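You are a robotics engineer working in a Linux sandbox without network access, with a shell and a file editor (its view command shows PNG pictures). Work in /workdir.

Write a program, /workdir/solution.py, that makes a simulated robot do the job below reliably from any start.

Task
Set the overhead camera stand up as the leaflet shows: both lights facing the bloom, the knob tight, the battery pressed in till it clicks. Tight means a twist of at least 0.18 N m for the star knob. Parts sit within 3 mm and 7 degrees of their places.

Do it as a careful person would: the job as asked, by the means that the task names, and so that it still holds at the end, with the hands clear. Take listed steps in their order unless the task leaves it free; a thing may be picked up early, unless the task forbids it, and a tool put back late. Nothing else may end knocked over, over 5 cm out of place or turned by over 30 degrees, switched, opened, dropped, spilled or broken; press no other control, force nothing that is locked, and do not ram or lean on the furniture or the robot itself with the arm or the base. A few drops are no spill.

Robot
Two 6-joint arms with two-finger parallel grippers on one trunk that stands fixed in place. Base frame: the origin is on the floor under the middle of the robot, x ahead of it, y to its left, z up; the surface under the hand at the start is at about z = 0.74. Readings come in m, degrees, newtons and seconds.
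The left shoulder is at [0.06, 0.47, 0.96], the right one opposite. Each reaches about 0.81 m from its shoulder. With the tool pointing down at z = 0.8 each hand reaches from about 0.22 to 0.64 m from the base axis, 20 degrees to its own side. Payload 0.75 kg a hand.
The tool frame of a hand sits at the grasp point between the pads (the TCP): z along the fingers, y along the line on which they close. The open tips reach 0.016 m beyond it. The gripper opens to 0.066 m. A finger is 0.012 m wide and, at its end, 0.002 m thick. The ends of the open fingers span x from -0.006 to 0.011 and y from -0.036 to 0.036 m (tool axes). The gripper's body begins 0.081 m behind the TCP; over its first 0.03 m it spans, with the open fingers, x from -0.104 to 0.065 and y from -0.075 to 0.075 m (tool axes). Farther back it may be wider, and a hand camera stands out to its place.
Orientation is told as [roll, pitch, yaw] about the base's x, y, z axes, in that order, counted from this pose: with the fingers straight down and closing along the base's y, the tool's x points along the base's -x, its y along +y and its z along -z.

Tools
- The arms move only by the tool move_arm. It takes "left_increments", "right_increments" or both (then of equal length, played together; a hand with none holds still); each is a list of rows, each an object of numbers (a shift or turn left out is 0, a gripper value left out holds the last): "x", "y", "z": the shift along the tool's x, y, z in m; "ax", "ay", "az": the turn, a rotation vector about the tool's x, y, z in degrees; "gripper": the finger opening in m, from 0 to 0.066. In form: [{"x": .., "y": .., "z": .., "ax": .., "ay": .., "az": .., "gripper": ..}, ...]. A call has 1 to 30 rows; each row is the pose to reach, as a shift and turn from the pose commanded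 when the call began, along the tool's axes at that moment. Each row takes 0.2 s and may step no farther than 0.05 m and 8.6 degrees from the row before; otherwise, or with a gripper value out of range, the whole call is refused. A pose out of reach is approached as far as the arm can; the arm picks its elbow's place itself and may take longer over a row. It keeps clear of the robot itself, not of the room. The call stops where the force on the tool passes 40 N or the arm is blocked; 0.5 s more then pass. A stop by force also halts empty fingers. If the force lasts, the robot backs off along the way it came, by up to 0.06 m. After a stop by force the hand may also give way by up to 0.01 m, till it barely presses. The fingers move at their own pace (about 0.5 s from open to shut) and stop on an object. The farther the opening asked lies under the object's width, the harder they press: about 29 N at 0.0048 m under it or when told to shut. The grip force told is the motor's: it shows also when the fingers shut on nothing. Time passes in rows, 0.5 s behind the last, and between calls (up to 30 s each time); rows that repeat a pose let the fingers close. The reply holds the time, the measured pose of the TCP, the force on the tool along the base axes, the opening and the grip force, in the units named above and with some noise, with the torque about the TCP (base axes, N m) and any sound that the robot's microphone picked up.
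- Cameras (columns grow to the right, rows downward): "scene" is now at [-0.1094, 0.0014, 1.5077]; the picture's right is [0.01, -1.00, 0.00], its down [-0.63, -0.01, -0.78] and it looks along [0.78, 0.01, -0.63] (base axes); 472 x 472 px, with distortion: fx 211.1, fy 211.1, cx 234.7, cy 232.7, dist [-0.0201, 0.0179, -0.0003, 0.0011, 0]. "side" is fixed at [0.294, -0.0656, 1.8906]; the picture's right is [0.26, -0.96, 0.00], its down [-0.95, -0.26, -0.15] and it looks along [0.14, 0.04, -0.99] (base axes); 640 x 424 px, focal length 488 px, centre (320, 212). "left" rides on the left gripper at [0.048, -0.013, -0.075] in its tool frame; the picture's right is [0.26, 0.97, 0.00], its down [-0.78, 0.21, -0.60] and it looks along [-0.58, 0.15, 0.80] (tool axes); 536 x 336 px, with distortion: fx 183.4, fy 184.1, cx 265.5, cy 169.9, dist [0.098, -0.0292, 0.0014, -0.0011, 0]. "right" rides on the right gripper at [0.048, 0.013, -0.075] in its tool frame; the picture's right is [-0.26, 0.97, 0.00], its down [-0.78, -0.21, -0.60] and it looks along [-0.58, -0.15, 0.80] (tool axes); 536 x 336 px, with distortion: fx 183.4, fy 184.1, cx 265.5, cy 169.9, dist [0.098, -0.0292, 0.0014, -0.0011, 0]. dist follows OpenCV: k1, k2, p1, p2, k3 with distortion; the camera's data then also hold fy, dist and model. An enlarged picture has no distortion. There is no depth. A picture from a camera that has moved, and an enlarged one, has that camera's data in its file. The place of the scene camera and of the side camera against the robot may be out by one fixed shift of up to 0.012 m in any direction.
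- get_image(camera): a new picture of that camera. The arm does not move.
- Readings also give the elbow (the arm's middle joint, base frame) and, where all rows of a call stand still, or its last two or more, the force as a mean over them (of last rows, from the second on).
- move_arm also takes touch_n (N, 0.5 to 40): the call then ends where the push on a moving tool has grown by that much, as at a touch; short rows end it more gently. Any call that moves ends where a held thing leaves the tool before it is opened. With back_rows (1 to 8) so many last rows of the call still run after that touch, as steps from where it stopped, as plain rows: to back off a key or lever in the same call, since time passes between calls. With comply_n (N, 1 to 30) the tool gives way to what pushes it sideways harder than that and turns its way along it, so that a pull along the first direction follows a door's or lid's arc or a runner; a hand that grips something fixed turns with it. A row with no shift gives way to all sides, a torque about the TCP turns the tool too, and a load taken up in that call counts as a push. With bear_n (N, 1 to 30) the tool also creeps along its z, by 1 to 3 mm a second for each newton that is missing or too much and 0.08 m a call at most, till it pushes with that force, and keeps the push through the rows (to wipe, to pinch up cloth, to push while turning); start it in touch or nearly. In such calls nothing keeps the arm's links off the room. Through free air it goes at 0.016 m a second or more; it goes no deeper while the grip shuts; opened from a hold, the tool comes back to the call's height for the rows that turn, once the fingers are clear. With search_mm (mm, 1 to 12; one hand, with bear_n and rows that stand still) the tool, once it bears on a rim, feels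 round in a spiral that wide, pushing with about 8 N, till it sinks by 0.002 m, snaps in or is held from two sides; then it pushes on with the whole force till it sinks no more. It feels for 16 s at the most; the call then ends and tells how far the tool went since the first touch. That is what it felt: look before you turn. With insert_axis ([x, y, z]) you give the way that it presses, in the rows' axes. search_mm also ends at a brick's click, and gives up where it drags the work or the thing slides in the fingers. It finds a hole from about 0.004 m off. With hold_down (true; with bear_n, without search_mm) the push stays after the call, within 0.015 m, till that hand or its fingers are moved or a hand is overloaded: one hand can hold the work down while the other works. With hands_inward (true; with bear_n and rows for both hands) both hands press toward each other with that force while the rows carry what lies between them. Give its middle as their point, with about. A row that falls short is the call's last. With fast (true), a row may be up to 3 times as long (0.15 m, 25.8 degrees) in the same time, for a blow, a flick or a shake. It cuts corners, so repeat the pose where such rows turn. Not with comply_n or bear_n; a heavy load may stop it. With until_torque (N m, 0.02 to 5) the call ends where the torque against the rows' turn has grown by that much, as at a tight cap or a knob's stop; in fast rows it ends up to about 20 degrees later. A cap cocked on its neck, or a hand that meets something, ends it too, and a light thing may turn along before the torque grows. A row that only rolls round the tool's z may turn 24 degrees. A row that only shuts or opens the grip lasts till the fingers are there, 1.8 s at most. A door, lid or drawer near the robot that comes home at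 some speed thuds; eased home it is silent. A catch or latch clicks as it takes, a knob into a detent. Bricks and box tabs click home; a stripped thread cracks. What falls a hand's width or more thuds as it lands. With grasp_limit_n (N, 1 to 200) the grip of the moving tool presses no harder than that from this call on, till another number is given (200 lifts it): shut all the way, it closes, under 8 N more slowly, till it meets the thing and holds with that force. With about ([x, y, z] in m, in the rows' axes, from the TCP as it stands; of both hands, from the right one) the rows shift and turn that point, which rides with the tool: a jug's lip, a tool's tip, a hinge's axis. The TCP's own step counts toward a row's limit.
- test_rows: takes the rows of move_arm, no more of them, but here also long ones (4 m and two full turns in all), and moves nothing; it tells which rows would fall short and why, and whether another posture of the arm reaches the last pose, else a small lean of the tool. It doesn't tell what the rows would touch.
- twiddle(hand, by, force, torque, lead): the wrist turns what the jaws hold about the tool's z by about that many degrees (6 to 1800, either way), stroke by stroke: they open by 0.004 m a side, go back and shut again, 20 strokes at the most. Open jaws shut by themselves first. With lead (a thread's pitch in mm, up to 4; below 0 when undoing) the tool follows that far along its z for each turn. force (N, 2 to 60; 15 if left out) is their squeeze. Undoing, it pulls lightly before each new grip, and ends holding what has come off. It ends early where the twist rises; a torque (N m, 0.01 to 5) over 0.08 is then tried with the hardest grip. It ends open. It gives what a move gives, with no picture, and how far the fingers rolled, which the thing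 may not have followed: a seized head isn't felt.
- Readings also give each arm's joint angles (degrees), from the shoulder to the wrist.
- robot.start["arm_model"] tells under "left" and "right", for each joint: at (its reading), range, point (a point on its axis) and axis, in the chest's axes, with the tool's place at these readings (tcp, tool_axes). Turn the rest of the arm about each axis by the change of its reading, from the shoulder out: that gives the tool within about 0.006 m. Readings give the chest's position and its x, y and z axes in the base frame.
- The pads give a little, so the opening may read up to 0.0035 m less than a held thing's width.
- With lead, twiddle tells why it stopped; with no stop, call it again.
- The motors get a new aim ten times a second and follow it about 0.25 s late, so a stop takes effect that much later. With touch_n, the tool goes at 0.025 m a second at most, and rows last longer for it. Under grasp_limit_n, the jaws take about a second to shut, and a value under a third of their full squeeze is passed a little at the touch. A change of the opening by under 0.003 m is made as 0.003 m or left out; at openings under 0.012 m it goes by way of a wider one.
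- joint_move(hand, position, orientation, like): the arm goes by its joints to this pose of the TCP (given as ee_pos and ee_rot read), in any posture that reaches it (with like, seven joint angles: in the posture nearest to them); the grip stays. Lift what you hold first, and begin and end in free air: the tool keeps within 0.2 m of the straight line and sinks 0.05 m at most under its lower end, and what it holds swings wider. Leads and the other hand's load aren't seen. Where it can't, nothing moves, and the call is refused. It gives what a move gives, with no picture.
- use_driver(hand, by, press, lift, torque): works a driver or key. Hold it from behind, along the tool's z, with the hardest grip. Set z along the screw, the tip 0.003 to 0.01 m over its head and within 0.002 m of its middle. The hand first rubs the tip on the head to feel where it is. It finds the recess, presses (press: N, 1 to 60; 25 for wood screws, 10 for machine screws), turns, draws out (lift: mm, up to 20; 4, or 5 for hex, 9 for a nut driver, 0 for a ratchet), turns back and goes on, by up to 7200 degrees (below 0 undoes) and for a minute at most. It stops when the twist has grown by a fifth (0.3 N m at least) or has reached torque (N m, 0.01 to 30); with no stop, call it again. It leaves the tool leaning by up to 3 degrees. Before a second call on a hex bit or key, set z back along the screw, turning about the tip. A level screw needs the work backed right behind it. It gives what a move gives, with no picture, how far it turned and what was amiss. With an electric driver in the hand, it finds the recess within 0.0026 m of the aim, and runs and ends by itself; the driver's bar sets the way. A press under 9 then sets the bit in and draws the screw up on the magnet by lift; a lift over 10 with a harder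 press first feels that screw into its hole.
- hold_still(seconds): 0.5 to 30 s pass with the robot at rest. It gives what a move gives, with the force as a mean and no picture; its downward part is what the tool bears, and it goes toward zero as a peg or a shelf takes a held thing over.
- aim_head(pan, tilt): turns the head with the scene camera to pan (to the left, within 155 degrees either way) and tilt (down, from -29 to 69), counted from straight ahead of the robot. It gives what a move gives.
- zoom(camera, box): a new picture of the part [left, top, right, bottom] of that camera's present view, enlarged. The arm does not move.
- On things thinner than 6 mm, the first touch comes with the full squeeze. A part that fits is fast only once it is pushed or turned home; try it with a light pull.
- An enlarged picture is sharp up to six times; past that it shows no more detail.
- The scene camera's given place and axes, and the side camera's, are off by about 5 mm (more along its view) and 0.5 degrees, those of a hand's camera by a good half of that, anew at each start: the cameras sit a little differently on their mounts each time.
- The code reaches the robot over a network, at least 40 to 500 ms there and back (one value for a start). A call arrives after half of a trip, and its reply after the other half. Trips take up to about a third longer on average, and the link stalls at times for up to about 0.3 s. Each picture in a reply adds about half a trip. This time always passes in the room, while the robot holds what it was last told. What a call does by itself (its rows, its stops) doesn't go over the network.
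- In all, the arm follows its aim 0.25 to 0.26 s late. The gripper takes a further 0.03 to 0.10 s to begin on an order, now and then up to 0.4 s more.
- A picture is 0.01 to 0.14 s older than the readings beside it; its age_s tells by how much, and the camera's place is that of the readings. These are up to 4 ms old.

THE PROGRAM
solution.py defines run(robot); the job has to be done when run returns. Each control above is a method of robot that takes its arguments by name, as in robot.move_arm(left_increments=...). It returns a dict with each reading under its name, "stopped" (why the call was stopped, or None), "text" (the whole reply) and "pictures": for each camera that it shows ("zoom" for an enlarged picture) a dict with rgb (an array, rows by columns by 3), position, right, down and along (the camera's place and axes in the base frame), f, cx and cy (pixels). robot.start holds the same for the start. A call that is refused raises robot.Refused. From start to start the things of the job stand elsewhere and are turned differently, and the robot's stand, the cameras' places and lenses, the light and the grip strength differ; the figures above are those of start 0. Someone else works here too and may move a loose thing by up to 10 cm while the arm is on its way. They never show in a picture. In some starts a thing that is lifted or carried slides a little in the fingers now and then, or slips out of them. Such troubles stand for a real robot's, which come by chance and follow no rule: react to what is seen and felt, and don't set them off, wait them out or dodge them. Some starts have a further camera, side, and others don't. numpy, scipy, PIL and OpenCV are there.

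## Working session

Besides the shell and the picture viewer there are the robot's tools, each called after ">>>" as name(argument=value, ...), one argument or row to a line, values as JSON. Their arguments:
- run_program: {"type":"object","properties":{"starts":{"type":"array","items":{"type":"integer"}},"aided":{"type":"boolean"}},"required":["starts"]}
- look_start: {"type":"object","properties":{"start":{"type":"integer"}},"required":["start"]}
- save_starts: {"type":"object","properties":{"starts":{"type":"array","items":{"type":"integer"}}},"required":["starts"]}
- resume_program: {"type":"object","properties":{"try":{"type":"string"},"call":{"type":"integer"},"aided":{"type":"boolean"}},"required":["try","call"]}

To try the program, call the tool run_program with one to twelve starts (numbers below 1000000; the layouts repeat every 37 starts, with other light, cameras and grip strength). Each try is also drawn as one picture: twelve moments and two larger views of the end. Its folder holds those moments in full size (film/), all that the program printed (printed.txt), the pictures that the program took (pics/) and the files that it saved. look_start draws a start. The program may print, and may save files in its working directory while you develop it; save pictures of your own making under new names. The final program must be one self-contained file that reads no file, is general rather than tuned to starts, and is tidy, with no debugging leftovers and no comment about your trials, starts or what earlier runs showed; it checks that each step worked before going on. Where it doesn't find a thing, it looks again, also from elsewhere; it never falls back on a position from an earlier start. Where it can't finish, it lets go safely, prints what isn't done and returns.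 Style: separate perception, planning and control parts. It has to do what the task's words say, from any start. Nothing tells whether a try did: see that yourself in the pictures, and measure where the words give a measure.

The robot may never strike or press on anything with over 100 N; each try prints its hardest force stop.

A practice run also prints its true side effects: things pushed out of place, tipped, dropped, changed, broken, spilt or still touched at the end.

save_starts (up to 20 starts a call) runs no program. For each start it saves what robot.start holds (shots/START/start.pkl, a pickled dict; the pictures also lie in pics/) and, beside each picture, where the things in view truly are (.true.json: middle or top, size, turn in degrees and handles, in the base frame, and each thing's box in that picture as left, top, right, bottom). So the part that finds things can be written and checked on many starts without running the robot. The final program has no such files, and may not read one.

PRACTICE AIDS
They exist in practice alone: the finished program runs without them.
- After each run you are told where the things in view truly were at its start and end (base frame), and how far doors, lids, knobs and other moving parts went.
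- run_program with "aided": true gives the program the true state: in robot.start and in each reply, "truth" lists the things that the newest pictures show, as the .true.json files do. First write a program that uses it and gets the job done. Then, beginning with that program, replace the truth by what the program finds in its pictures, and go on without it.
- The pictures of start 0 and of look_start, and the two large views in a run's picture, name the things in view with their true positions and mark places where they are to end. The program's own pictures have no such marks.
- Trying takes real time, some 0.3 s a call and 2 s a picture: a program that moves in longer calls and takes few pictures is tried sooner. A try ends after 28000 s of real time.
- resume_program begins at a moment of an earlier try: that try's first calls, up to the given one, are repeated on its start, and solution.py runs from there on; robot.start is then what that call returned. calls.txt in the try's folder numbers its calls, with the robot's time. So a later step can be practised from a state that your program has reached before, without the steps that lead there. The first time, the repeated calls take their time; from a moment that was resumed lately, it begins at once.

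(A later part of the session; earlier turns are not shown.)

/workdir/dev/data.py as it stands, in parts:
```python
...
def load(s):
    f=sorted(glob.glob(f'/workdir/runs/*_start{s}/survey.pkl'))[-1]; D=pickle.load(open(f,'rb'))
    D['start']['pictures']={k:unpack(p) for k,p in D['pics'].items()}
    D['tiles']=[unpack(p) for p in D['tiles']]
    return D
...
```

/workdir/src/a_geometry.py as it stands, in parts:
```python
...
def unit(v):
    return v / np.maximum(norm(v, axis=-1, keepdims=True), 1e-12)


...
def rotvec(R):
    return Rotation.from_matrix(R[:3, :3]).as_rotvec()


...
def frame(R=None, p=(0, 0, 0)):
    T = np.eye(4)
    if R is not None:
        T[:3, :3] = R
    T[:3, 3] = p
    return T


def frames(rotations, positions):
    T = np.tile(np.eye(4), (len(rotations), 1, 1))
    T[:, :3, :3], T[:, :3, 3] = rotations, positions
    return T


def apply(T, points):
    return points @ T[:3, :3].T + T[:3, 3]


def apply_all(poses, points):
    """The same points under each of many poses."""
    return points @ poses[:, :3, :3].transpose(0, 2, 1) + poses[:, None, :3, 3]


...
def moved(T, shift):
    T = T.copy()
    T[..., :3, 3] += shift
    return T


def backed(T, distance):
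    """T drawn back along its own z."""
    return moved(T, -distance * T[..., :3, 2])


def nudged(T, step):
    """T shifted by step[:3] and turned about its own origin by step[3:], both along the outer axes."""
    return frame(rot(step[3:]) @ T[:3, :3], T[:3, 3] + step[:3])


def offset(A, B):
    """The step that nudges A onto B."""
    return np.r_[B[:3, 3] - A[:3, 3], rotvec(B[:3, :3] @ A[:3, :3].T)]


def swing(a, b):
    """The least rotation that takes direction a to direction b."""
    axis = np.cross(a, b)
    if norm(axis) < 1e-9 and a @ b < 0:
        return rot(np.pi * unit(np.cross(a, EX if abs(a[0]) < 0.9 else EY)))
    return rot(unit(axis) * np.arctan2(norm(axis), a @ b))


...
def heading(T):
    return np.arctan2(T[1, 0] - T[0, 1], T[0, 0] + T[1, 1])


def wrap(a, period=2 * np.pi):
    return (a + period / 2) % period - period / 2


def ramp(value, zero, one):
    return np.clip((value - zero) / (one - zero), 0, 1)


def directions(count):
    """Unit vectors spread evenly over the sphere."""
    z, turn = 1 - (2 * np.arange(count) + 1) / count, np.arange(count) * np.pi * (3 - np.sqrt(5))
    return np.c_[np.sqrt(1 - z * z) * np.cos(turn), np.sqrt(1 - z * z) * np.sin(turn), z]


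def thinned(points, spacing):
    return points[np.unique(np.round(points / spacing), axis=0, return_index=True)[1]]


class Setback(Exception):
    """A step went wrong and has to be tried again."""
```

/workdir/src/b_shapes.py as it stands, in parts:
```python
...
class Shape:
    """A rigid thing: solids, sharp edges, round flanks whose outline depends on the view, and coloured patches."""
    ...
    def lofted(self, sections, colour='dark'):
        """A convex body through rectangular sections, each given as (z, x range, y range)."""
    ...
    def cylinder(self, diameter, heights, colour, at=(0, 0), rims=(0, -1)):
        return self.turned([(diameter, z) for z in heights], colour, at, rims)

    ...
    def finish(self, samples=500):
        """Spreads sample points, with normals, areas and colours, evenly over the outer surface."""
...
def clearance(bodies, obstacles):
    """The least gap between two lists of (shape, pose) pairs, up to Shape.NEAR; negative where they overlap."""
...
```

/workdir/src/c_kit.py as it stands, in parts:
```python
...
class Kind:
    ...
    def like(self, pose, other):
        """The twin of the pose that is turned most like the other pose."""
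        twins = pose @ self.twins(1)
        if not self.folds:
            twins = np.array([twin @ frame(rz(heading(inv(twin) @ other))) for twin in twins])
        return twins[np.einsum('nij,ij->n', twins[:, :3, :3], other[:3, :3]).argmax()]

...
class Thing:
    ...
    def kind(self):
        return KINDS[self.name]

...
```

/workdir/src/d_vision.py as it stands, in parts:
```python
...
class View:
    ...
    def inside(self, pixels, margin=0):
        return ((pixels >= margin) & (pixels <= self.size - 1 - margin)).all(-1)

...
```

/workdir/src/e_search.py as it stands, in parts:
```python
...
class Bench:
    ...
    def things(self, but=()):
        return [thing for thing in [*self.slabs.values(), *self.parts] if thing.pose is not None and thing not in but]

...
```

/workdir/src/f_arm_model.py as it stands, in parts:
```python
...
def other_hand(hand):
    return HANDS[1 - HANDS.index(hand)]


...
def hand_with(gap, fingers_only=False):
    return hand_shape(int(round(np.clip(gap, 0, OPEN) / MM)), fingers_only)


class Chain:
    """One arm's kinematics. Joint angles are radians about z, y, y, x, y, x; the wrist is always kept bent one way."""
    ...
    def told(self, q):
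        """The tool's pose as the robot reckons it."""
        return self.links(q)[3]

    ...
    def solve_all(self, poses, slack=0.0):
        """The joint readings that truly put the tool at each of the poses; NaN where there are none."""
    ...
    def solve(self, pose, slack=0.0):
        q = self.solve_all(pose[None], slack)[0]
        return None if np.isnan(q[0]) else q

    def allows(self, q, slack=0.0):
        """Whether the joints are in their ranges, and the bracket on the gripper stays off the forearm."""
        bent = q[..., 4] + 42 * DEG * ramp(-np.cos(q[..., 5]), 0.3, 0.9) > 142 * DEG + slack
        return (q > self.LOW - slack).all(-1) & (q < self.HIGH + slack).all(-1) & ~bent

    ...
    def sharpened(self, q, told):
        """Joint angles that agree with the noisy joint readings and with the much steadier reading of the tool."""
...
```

```bash
cd /workdir && cat > src/h_control.py <<'EOF'


# ======================================================================================================================
# Control: moving the soft, sticky arms accurately
# ======================================================================================================================

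ROW_SHIFT, ROW_TURN, ROWS = 0.045, 7.5 * DEG, 30


class Arm:
    """Drives one arm along joint paths. Each joint trails its command by its friction; the commands allow for that."""

    def __init__(self, robot, hand):
        self.robot, self.hand = robot, hand
        self.chain = Chain(robot.start, hand)
        self.load = self.held = None    # the part in the fingers, and its pose in the tool's frame
        self.opening, self.grip_limit = OPEN, 200
        self.trim = np.zeros((2, 6))
        self._read(robot.start)
        self.aim = self.q

    @property
    def pose(self):
        return self.chain.tool(self.q)

    @property
    def rest(self):
        """The joint angles at which the arm is out of everything's way."""
        return self.chain.solve(frame(DOWNWARD, [0.25, 1.12 * self.chain.shoulder[1], 1.15]))

    def bodies(self, q=None, gap=None):
        """The hand, the forearm and the load as (shape, pose) pairs, as they are now or at other joint angles."""
        bodies = self.chain.bodies(self.q if q is None else q, self.gap if gap is None else gap)
        return bodies + [(self.load.shape, bodies[0][1] @ self.held)] if self.load else bodies

    def carry(self, part):
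        """Notes that a part, at the pose it has now, moves with the hand; None if nothing does."""
        self.load, self.held = part, part and inv(self.pose) @ part.pose

    def locate(self, q, told):
        """Takes the arm's place from rough joint angles and the tool's pose as the robot tells it."""
        self.q = self.chain.sharpened(q, told)
        if self.load:
            self.load.pose = self.pose @ self.held

    def _read(self, reply):
        axes = Rotation.from_euler('xyz', reply[f'{self.hand}_ee_rot'], degrees=True).as_matrix() @ DOWNWARD
        angles = np.delete(reply[f'{self.hand}_joint angles'], 2) * DEG * self.chain.signs
        self.locate(angles, frame(axes, reply[f'{self.hand}_ee_pos']))
        self.gap, self.torque, self.reply = reply[f'{self.hand}_finger_gap'], np.array(reply[f'{self.hand}_torque']), reply

    def _lags(self, q):
        """Where the joints come to rest against their commands after rising (row 0) and after falling (row 1)."""
        reach = norm((self.chain.links(q)[1] - self.chain.shoulder)[:2])
        return np.array([[-0.16, 1.43 * reach - 0.41, -0.05, -0.2, -0.18, -0.22],
                         [0.15, 4.96 * reach + 0.16, 0.77, 0.24, 0.24, 0.22]]) * DEG + self.trim

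    def _call(self, steps, **options):
        """Makes one call with rows given as poses in the commanded tool frame; gives why it was stopped, if it was."""
        rows = [dict(zip(('x', 'y', 'z', 'ax', 'ay', 'az', 'gripper'), np.r_[step[:3, 3], rotvec(step) / DEG, self.opening].tolist()))
                for step in steps]
        return self._move(rows, **options)

    def _move(self, rows, **options):
        self._read(self.robot.move_arm(**{f'{self.hand}_increments': rows}, **options))
        reply = self.reply
        if reply['stopped'] or 'bear_n' in options:
            self.aim = self.q
            self.sync()
            self.reply = reply
        if reply['stopped'] and not options:
            raise Setback(f'the {self.hand} arm {reply["stopped"]}')
        return reply['stopped']

    def _send(self, aims, **options):
        """Sends joint commands as rows, with rows put in wherever a step would be too long; says if all were done."""
        commands, last = [], self.aim
        for aim in aims:
            step = offset(self.chain.told(last), self.chain.told(aim))
            pieces = int(max(norm(step[:3]) / ROW_SHIFT, norm(step[3:]) / ROW_TURN)) + 1
            commands += [last + (aim - last) * (i + 1) / pieces for i in range(pieces)]
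            last = aim
        for first in range(0, len(commands), ROWS):
            batch, back = commands[first:first + ROWS], inv(self.chain.told(self.aim))
            self.aim = batch[-1]
            if self._call([back @ self.chain.told(aim) for aim in batch], **options):
                return False
        return True

    def sync(self):
        """Gives the arm a known command, which holds it where it is without pressing on anything."""
        aim = self.q - self._lags(self.q).mean(0)
        pose = self.chain.told(aim)
        turns = Rotation.from_matrix(pose[:3, :3] @ DOWNWARD).as_euler('xyz', degrees=True)
        try:
            self._read(self.robot.joint_move(hand=self.hand, position=pose[:3, 3].tolist(), orientation=turns.tolist(),
                                             like=np.insert(aim * self.chain.signs / DEG, 2, 0).tolist()))
            self.aim = aim
        except self.robot.Refused:
            pass

    def relax(self):
        """Takes back whatever push the command holds."""
        self._send([self.q - self._lags(self.q).mean(0)] * 2)

    def follow(self, path, learn=True, **options):
        """Goes through the joint angles of the path, one row each, and says whether it got through unstopped."""
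        aims, aim, last, before, sense = [], self.aim, self.q, self.q, np.zeros(6)
        for q in path:
            moving = np.abs(q - last) > 0.03 * DEG
            sense = np.where(moving, np.sign(q - last), sense)
            aim = np.where(moving, q - np.where(sense > 0, *self._lags(q)), aim)
            last = np.where(moving, q, last)
            aims.append(aim)
        if not self._send(aims + aims[-1:], **options):
            return False
        for j in np.flatnonzero(sense) if learn else ():
            stuck = abs(self.q[j] - before[j]) < 0.03 * DEG
            self.trim[int(sense[j] < 0), j] += np.clip((self.q[j] - last[j]) * (1 if stuck else 0.5), -0.3 * DEG, 0.3 * DEG)
        return True

    def glide(self, corners, speed=1.0):
        """Moves along straight joint-space legs through the corners, easing in and out."""
        corners = np.array([self.q] + list(corners))
        fine = np.vstack([np.linspace(a, b, 12, endpoint=False) for a, b in zip(corners, corners[1:])] + [corners[-1:]])
        poses = [self.chain.told(q) for q in fine]
        steps = [offset(a, b) for a, b in zip(poses, poses[1:])]
        costs = [max(norm(s[:3]) / 0.036, norm(s[3:]) / (6 * DEG), np.abs(dq).max() / (8 * DEG)) + 1e-6
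                 for s, dq in zip(steps, np.diff(fine, axis=0))]
        along = np.r_[0, np.cumsum(costs)] / speed
        count = int(along[-1]) + 3
        weights = np.minimum(np.minimum(np.arange(1, count + 1), np.arange(count, 0, -1)), 3)
        marks = np.cumsum(weights) / weights.sum() * along[-1]
        self.follow(np.stack([np.interp(marks, along, fine[:, j]) for j in range(6)], 1))

    def trace(self, poses, **options):
        """Moves the tool through the poses, one row each."""
        path = self.chain.solve_all(np.array(poses), 8 * DEG)
        if not np.abs(np.diff(np.vstack([self.q, path]), axis=0)).max() < 25 * DEG:
            raise Setback(f'the {self.hand} hand cannot reach its goal')
        return self.follow(path, **options)

    def straight(self, pose, pace=0.01, **options):
        """Moves the tool to a pose along a straight line, by about pace a row."""
        step = offset(self.pose, pose)
        count = int(max(norm(step[:3]) / pace, norm(step[3:]) / (3 * DEG))) + 1
        return self.trace([nudged(self.pose, step * (i + 1) / count) for i in range(count)], **options)

    def settle(self, pose, point, within, tries=5):
        """Corrects the arm till a point that rides with the tool is at its place; its height matters less."""
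        for _ in range(tries):
            error = (apply(pose, point) - apply(self.pose, point)) * (1, 1, 0.5)
            if norm(error) < within and norm(offset(self.pose, pose)[3:]) < 0.7 * DEG:
                break
            self.straight(pose, pace=3 * MM)

    def roll(self, turn, pace, **options):
        """Turns the tool about its own axis; gives why that was stopped, if it was."""
        count = int(abs(turn) / pace) + 1
        self.aim = self.aim + turn * np.eye(6)[5]
        return self._move([{'az': turn / DEG * (i + 1) / count} for i in range(count)], **options)

    def feel(self, direction, force, width):
        """Lets the robot feel round for a hole while it presses along the direction."""
        self._call([np.eye(4)] * 3, bear_n=force, search_mm=width / MM, insert_axis=(direction @ self.pose[:3, :3]).tolist())

    def grip(self, opening, limit=200):
        """Opens or shuts the fingers, pressing with the limit at most."""
        self.opening = float(np.clip(opening, 0, OPEN))
        options = {} if limit == self.grip_limit else {'grasp_limit_n': limit}
        self.grip_limit = limit
        self._send([self.aim] * (3 if limit == 200 else 8), **options)
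EOF
cat > src/g_planning.py <<'EOF'


# ======================================================================================================================
# Planning: free space, routes and lookouts
# ======================================================================================================================

def block(xs, ys, zs):
    return Shape(400).lofted([(z, xs, ys) for z in zs]).finish(10), np.eye(4)


TABLE_TOP = block((150, 1200), (-1000, 1000), (600, TABLE / MM))
PLATFORM = block((-400, 188), (-620, 620), (775, 835))
PEDESTAL = Shape(30).cylinder(200, (830, 1050), 'dark').finish(40)
WALL = block((-400, 1200), (-200, 10), (600, 1600))[0]
LOOK_TURNS = np.array([swing(EZ, way) @ rz(roll) for way in directions(240) if way[2] < -0.15 for roll in np.arange(12) * np.pi / 6])
TRAVEL = np.array([0.5, 0.5, 0.4, 0.2, 0.25, 0.15])     # about how many metres a radian of each joint moves the hand


class Room:
    """Finds where an arm can be and how it gets there without touching anything."""

    MARGIN = 25 * MM

    def __init__(self, bench, arms):
        self.bench, self.arms, self.random = bench, arms, np.random.default_rng(0)

    def fixtures(self):
        fixtures = [TABLE_TOP, PLATFORM] + [(PEDESTAL, frame(p=arm.chain.shoulder * (1, 1, 0))) for arm in self.arms.values()]
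        if self.bench.wall is not None:
            fixtures.append((WALL, frame(p=self.bench.wall * EY)))
        return fixtures + ([(self.bench.leaflet, np.eye(4))] if self.bench.leaflet else [])

    def obstacles(self, arm, but=()):
        other = self.arms[other_hand(arm.hand)]
        return self.fixtures() + self.bench.bodies([arm.load, *but]) + other.chain.bodies(other.q, other.gap)

    def route(self, arm, goal):
        """The corners of a path in joint space to the goal. Near its ends it may pass as close to things as they do."""
        obstacles = self.obstacles(arm)
        gap = functools.partial(self._gap, arm, obstacles)
        ends = [(arm.chain.tool(q), gap(q)) for q in (arm.q, goal)]

        def free(a, b):
            count = int(np.abs(b - a) @ TRAVEL / 0.03) + 2
            for i in self.random.permutation(count):
                q = a + (b - a) * (i + 1) / count
                needs = [room - 3 * MM + 0.12 * norm(offset(pose, arm.chain.tool(q)) * (1, 1, 1, 0.1, 0.1, 0.1)) for pose, room in ends]
                if not arm.chain.allows(q, 8 * DEG) or gap(q) < min(self.MARGIN, *needs):
                    return False
            return True

        nodes, known = np.array([arm.q, goal]), {}
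        for extra in self._waypoints(arm, goal):
            nodes = np.vstack([nodes, *(q for q in extra if q is not None and free(q, q))])
            while True:
                lengths = norm((nodes[:, None] - nodes) * TRAVEL, axis=2) + 0.05
                for leg, passable in known.items():
                    lengths[leg] = lengths[leg[::-1]] = lengths[leg] * passable
                following = dijkstra(lengths, indices=1, return_predecessors=True)[1]
                if following[0] < 0:
                    break
                path = [0]
                while path[-1] != 1:
                    leg = tuple(sorted((path[-1], following[path[-1]])))
                    if leg not in known:
                        known[leg] = free(*nodes[list(leg)])
                    if not known[leg]:
                        break
                    path.append(following[path[-1]])
                else:
                    return nodes[path[1:]]
        raise Setback(f'the {arm.hand} arm finds no free way')

    @staticmethod
    def _gap(arm, obstacles, q):
        return clearance(arm.bodies(q, max(arm.gap, arm.opening)), obstacles)

    def _waypoints(self, arm, goal):
        """Ever wilder sets of joint angles for a route to go by."""
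        yield []
        chain, lift = arm.chain, np.eye(6)[1] * DEG
        ends = [chain.tool(q) for q in (arm.q, goal)]
        yield ([q - raised * lift for q in (arm.q, goal) for raised in (7, 15, 28, 45)]
               + [chain.solve(pose) for end in ends for pose in (backed(end, 0.04), backed(end, 0.09), moved(end, 0.07 * EZ))])
        for scatter in (8, 15, 30):
            blends = arm.q + np.clip(self.random.uniform(-0.4, 1.4, (14, 1)), 0, 1) * (goal - arm.q)
            yield blends - self.random.uniform(0, 50, (14, 1)) * lift + self.random.normal(0, scatter * DEG, (14, 6))

    def lookout(self, arm, points, distance, taste, keep_off=(), but=()):
        """Joint angles from which the hand's camera sees the points, or None. Taste rates joint angles and sight lines."""
        middle = points.mean(0)
        poses = frames(LOOK_TURNS, middle - LOOK_TURNS @ (0.008, 0, distance))
        angles, eyes = arm.chain.solve_all(poses), (poses @ arm.chain.mount)[:, :3, 3]
        costs = np.nan_to_num(arm.chain.strain(angles) + taste(angles, unit(eyes - middle)), nan=np.inf, posinf=np.inf)
        obstacles, screens, best = self.obstacles(arm) + list(keep_off), self.obstacles(arm, but)[1:], (np.inf, None)
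        for i in np.argsort(costs):
            if costs[i] >= best[0]:
                break
            if self._gap(arm, obstacles, angles[i]) > 20 * MM:
                cost = costs[i] + 3 * hidden_by(screens, eyes[i], points).mean()
                best = min(best, (cost, angles[i]), key=lambda entry: entry[0])
        return best[1]


# ======================================================================================================================
# Planning: how to grip a part, and where to put it down and grip it anew if one grip will not do
# ======================================================================================================================

APPROACH, LIFT = 50 * MM, 25 * MM
ABOUT_HAND = hand_with(0.03).corners


@dataclass
class Grip:
    tool: np.ndarray            # in the part's frame
    width: float
    cost: float = 0.0


@functools.cache
def grips_of(kind):
    """All the grips that the pinches of a kind of part allow."""
    grips = []
    for pinch in kind.pinches:
        first = EY if pinch.axis[2] else -EZ
        for turn, depth, across in itertools.product(np.arange(48) * np.pi / 24, pinch.depths, (pinch.axis, -pinch.axis)):
            along = rot(turn * pinch.axis) @ first
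            pad = FINGERTIP * (not kind.screwed, 1, 1) - depth * MM * EZ
            tool = frame(np.stack([np.cross(across, along), across, along], 1), np.array(pinch.point) * MM) @ frame(p=-pad)
            if clearance([(hand_with((pinch.width + 3) * MM), tool)], [(kind.shape, np.eye(4))]) > 0.3 * MM:
                grips.append(Grip(tool, pinch.width * MM, pinch.cost + 0.5 * (depth < pinch.depths[0])))
    return grips


@dataclass
class Move:
    """One carry of a part: the arm, its grip, how far the fingers open, and where the part is put."""
    arm: 'Arm'
    grip: Grip
    opening: float
    end: np.ndarray
    end_opening: float
    last: bool
    cost: float


class Transfer:
    """Plans the carries that bring a part to a goal or, without one, to any free spot. Its stations are poses of the part;
    a link joins a station to an arm and a grip. Links are checked for room only when a plan would use them."""

    CARRY = 3.0

    def __init__(self, room, part, goal=None, keep_off=np.zeros((0, 3)), ignore=(), shun=()):
        self.room, self.part, self.kind, self.goal, self.keep_off = room, part, part.kind, goal, keep_off
        self.arms, self.twins, self.grips = list(room.arms.values()), part.kind.twins(24), list(grips_of(part.kind))
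        self.obstacles = room.fixtures() + room.bench.bodies([part, *ignore])
        self.holder = next((arm for arm in self.arms if arm.load is part), None)
        if self.holder:
            self.grips.append(Grip(inv(self.holder.held), self.holder.gap))
        self.tools = self.twins[:, None] @ np.array([grip.tool for grip in self.grips])
        self.stations, self.links, self.costs, self.openings = [], np.zeros((0, 4), int), np.zeros(0), {}
        self._add([self.kind.levelled(part.pose)])
        if self.holder:
            self.links, self.costs = np.array([[0, self.arms.index(self.holder), 0, len(self.grips) - 1]]), np.zeros(1)
            self.openings[0] = 0
        for hand, tool in shun:
            alike = np.einsum('nij,ij->n', self._tool(*self.links.T)[:, :3, 1:3], tool[:3, 1:3]) > 1.95
            self.costs += alike * (self.links[:, 1] == HANDS.index(hand))
        if goal is not None:
            self._add([goal])

    def plan(self):
        """The first carry of the best plan, or None."""
        move = self._search(2 * self.CARRY + 1) if self.goal is not None else None
        if move is None:
            for poses in self._resting_poses():
                self._add(poses)
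            move = self._search(30)
        return move

    def _tool(self, station, arm, twin, grip):
        return np.asarray(self.stations)[station] @ self.tools[twin, grip]

    def _add(self, poses):
        """Adds stations that differ only by a level shift and turn, with all their links that are within reach."""
        final = self.goal is not None and len(self.stations) == 1
        lowest = (poses[0] @ self.tools)[..., 2, :] @ np.c_[ABOUT_HAND, np.ones(len(ABOUT_HAND))].T
        usable = lowest.min(-1) > TABLE
        if final and self.kind.screwed:
            usable &= (self.tools[..., 2, 2] < -0.997) & (np.array([grip.width for grip in self.grips]) > 27 * MM)
        twins, grips = np.nonzero(usable)
        station, twin, grip = np.repeat(np.arange(len(poses)), len(twins)), np.tile(twins, len(poses)), np.tile(grips, len(poses))
        tools = np.asarray(poses)[station] @ self.tools[twin, grip]
        costs = 0.5 * np.array([entry.cost for entry in self.grips])[grip] + 1.2 * (1 + tools[:, 2, 2])
        if self.stations and not final:
            costs += 20 * (apply(poses[0], self.kind.shape.middle)[2] - TABLE)
        for i, arm in enumerate(self.arms):
            angles = arm.chain.solve_all(tools)
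            strain = arm.chain.strain(angles)
            if final and self.kind.screwed:
                strain[~((angles[:, 5] < -95 * DEG) & (angles[:, 2] > 35 * DEG))] = np.inf
            links = np.c_[station + len(self.stations), np.full(len(tools), i), twin, grip]
            self.links, self.costs = np.vstack([self.links, links[strain < 9]]), np.r_[self.costs, (costs + strain)[strain < 9]]
        self.stations += list(poses)

    def _resting_poses(self):
        """For each way of lying and each height of the ground, poses of the part at some free spots."""
        bench, shape = self.room.bench, self.kind.shape
        taken = cKDTree(np.vstack([bench.clutter([self.part]), self.keep_off[:, :2]]))
        grid = np.array(list(itertools.product(np.arange(0.24, 0.66, 0.015), np.arange(-0.6, 0.6, 0.015), [TABLE])))
        merit = np.minimum(np.minimum(taken.query(grid[:, :2])[0], bench.inside(grid) - 0.02), shape.radius + 0.035)
        merit -= 0.04 * np.abs(np.min([norm((grid - arm.chain.shoulder)[:, :2], axis=1) for arm in self.arms], axis=0) - 0.42)
        merit -= 0.02 * norm(grid - self.part.middle, axis=1)
        spots = []
        while len(spots) < 16 and merit.max() > 0:
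            spots.append(grid[merit.argmax()])
            merit[norm(grid - spots[-1], axis=1) < 0.09] = 0
        spots = np.reshape(spots, (-1, 3))
        for rest, ground in itertools.product(self.kind.rests, np.unique(bench.ground(spots))):
            lying = swing(rest, EZ)
            turns = np.arange(1 if abs(rest[2]) > 0.99 and not self.kind.folds else 12) * np.pi / 6
            rise = EZ * (ground - TABLE - ((shape.corners - shape.middle) @ lying[2]).min())
            poses = np.array([frame(rz(turn) @ lying, spot + rise) @ frame(p=-shape.middle)
                              for spot in spots[bench.ground(spots) == ground] for turn in turns])
            poses = poses[taken.query(apply_all(poses, shape.outline)[..., :2])[0].min(1) > 10 * MM]
            if len(poses):
                yield poses

    def _search(self, limit):
        count = len(self.grips)
        station, holds = self.links[:, 0], self.links[:, 1] * count + self.links[:, 3]
        for _ in range(1500):
            remaining = np.full(len(self.stations), np.inf)
            remaining[slice(1, None) if self.goal is None else 1] = 0
            for _ in range(1 if self.goal is None or len(self.stations) == 2 else 4):
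                puts, holding = self.costs + np.where(station > 0, remaining[station], np.inf), np.full(2 * count, np.inf)
                np.minimum.at(holding, holds, puts)
                picks = self.costs + holding[holds] + self.CARRY
                np.minimum.at(remaining, station, picks)
            if not remaining[0] < limit:
                return None
            chain, here = [], 0
            while remaining[here] > 0:
                pick = np.where(station == here, picks, np.inf).argmin()
                chain += [pick, np.where(holds == holds[pick], puts, np.inf).argmin()]
                here = station[chain[-1]]
            if all(self._check(link) for link in chain):
                (_, arm, twin, grip), (end, _, end_twin, _) = self.links[chain[:2]]
                back = inv(self.part.pose) @ self.stations[0] @ self.twins[twin]
                return Move(self.arms[arm], Grip(back @ self.grips[grip].tool, self.grips[grip].width), self.openings[chain[0]],
                            self.stations[end] @ self.twins[end_twin] @ (np.eye(4) if self.holder else inv(back)),
                            self.openings[chain[1]], len(chain) == 2, remaining[0])
        return None

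    def _check(self, link):
        """Raises a link's cost by how cramped the hand is as it comes and goes; says whether the cost has stayed."""
        if link in self.openings:
            return True
        station, arm, _, grip = self.links[link]
        chain, tool, width = self.arms[arm].chain, self._tool(*self.links[link]), self.grips[grip].width
        part, lift = self.stations[station], self.kind.entry + LIFT
        if self.goal is not None and station == 1:
            tool, part = moved(tool, self.kind.proud * EZ), moved(part, self.kind.proud * EZ)
        angles = chain.solve_all(np.array([tool, backed(tool, 0.02), backed(tool, APPROACH), moved(tool, lift / 2 * EZ), moved(tool, lift * EZ)]))
        cost, self.openings[link] = np.inf, 0
        if np.ptp(angles, axis=0).max() < 50 * DEG and all(clearance(chain.bodies(q, width), self.obstacles) > 0 for q in angles[3:]):
            for spare, price in ((14 * MM, 0), (8 * MM, 0.2)):
                opening, least = min(width + spare, OPEN), Shape.NEAR
                for q in angles[:3]:
                    if least > 0:
                        least = min(least, clearance(chain.bodies(q, opening), self.obstacles + [(self.kind.shape, part)]))
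                if least > 0.3 * MM and price + ramp(least, 4 * MM, 0) < cost:
                    cost, self.openings[link] = price + ramp(least, 4 * MM, 0), opening
                if cost < 0.2:
                    break
        self.costs[link] += cost
        return cost < 0.1


# ======================================================================================================================
# Planning: sliding the base to where both arms can work on it from above
# ======================================================================================================================

PLATE = KINDS['base'].shape.solids[0].corners.max(0)[:2]


def plate_distance(poses, points):
    """How far the nearest of the points is from the base's plate at each of the poses."""
    local = (points[None, :, :2] - poses[:, None, :2, 3]) @ poses[:, :2, :2]
    return (np.abs(local) - PLATE).max(2).min(1)


def awkwardness(poses, room):
    """How ill the base would stand at each of the poses: about 1 for each 2 cm that a place on it is too far away."""
    cost = 0
    for hand, place, reach in (('left', (0, 65), 0.53), ('left', (0, 121), 0.55), ('left', (0, -40), 0.6),
                               ('right', (0, -40), 0.54), ('right', (96, -40), 0.55), ('right', (-96, -40), 0.55)):
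        points = apply_all(poses, np.array([[*place, 0]]) * MM)[:, 0]
        excess = np.maximum(norm((points - room.arms[hand].chain.shoulder)[:, :2], axis=1) - reach, 0.26 - points[:, 0])
        cost = cost + (np.maximum(excess, 0) / 0.02) ** 2
    overhang = room.bench.front - 0.01 - apply_all(poses, KINDS['base'].shape.corners)[..., 0].min(1)
    return cost + (np.maximum(overhang, 0) / 0.015) ** 2


def plan_slide(room, fixed):
    """Poses for the base to go through, from where it is to a handy place, keeping off the fixed things."""
    base = room.bench['base']
    axes = (np.arange(-20, 21) * 0.01, np.arange(-16, 17) * 0.01, np.arange(36) * np.pi / 18)
    middle = np.round((np.array([0.46, 0]) - base.pose[:2, 3]) / 0.01).astype(int)
    x, y, turn = (a.ravel() for a in np.meshgrid(*axes, indexing='ij'))
    poses = frames(Rotation.from_rotvec(np.outer(turn + heading(base.pose), EZ)).as_matrix(),
                   base.pose[:3, 3] + np.c_[x + middle[0] * 0.01, y + middle[1] * 0.01, 0 * x])
    points = thinned(np.vstack([apply(thing.pose, thing.shape.cloud) for thing in fixed]) * (1, 1, 0), 0.012)
    gaps = np.concatenate([plate_distance(chunk, points) for chunk in np.array_split(poses, 100)])
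    tolls = 1 + 4 * ramp(gaps, 0.035, 0) ** 2 + 40 * ramp(gaps, 0.008, -0.01) + 40 * (poses[:, 0, 3] < room.bench.front + 0.09)
    index, edges = np.arange(len(poses)).reshape([len(axis) for axis in axes]), []
    for step in itertools.product((-1, 0, 1), repeat=3):
        ahead = np.roll(index, step, (0, 1, 2)).ravel()
        near = (np.abs(x - x[ahead]) < 0.02) & (np.abs(y - y[ahead]) < 0.02)
        edges.append((index.ravel()[near], ahead[near], 0.02 * norm(np.multiply(step, (1, 1, 2))) * tolls[ahead[near]]))
    rows, columns, lengths = map(np.concatenate, zip(*edges))
    start = (norm(poses[:, :2, 3] - base.pose[:2, 3], axis=1) + turn).argmin()
    distances, previous = dijkstra(sparse.csr_matrix((lengths, (rows, columns))), indices=start, return_predecessors=True)
    costs = awkwardness(poses, room) + 2 * ramp(gaps, 0.04, 0) ** 2
    path = [(costs + 0.3 * distances).argmin()]
    if costs[start] < costs[path[0]] + 0.8:
        return poses[[start]]
    while path[-1] != start:
        path.append(previous[path[-1]])
    return poses[path[::-1]]


def plan_drag(room, path):
    """The arm and the grip on one of the base's sockets that take it farthest along the path, and the poses on the way."""
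    base = room.bench['base']
    path = [base.pose] + [frame(rz(heading(base.pose) + np.unwrap([0] + [wrap(heading(pose) - heading(base.pose)) for pose in path])[1:][max(i - 2, 0):i + 3].mean()),
                                path[max(i - 2, 0):i + 3, :3, 3].mean(0)) for i in range(2, len(path) - 2)] + [path[-1]]
    return path
EOF
```

```text
(no output)
```

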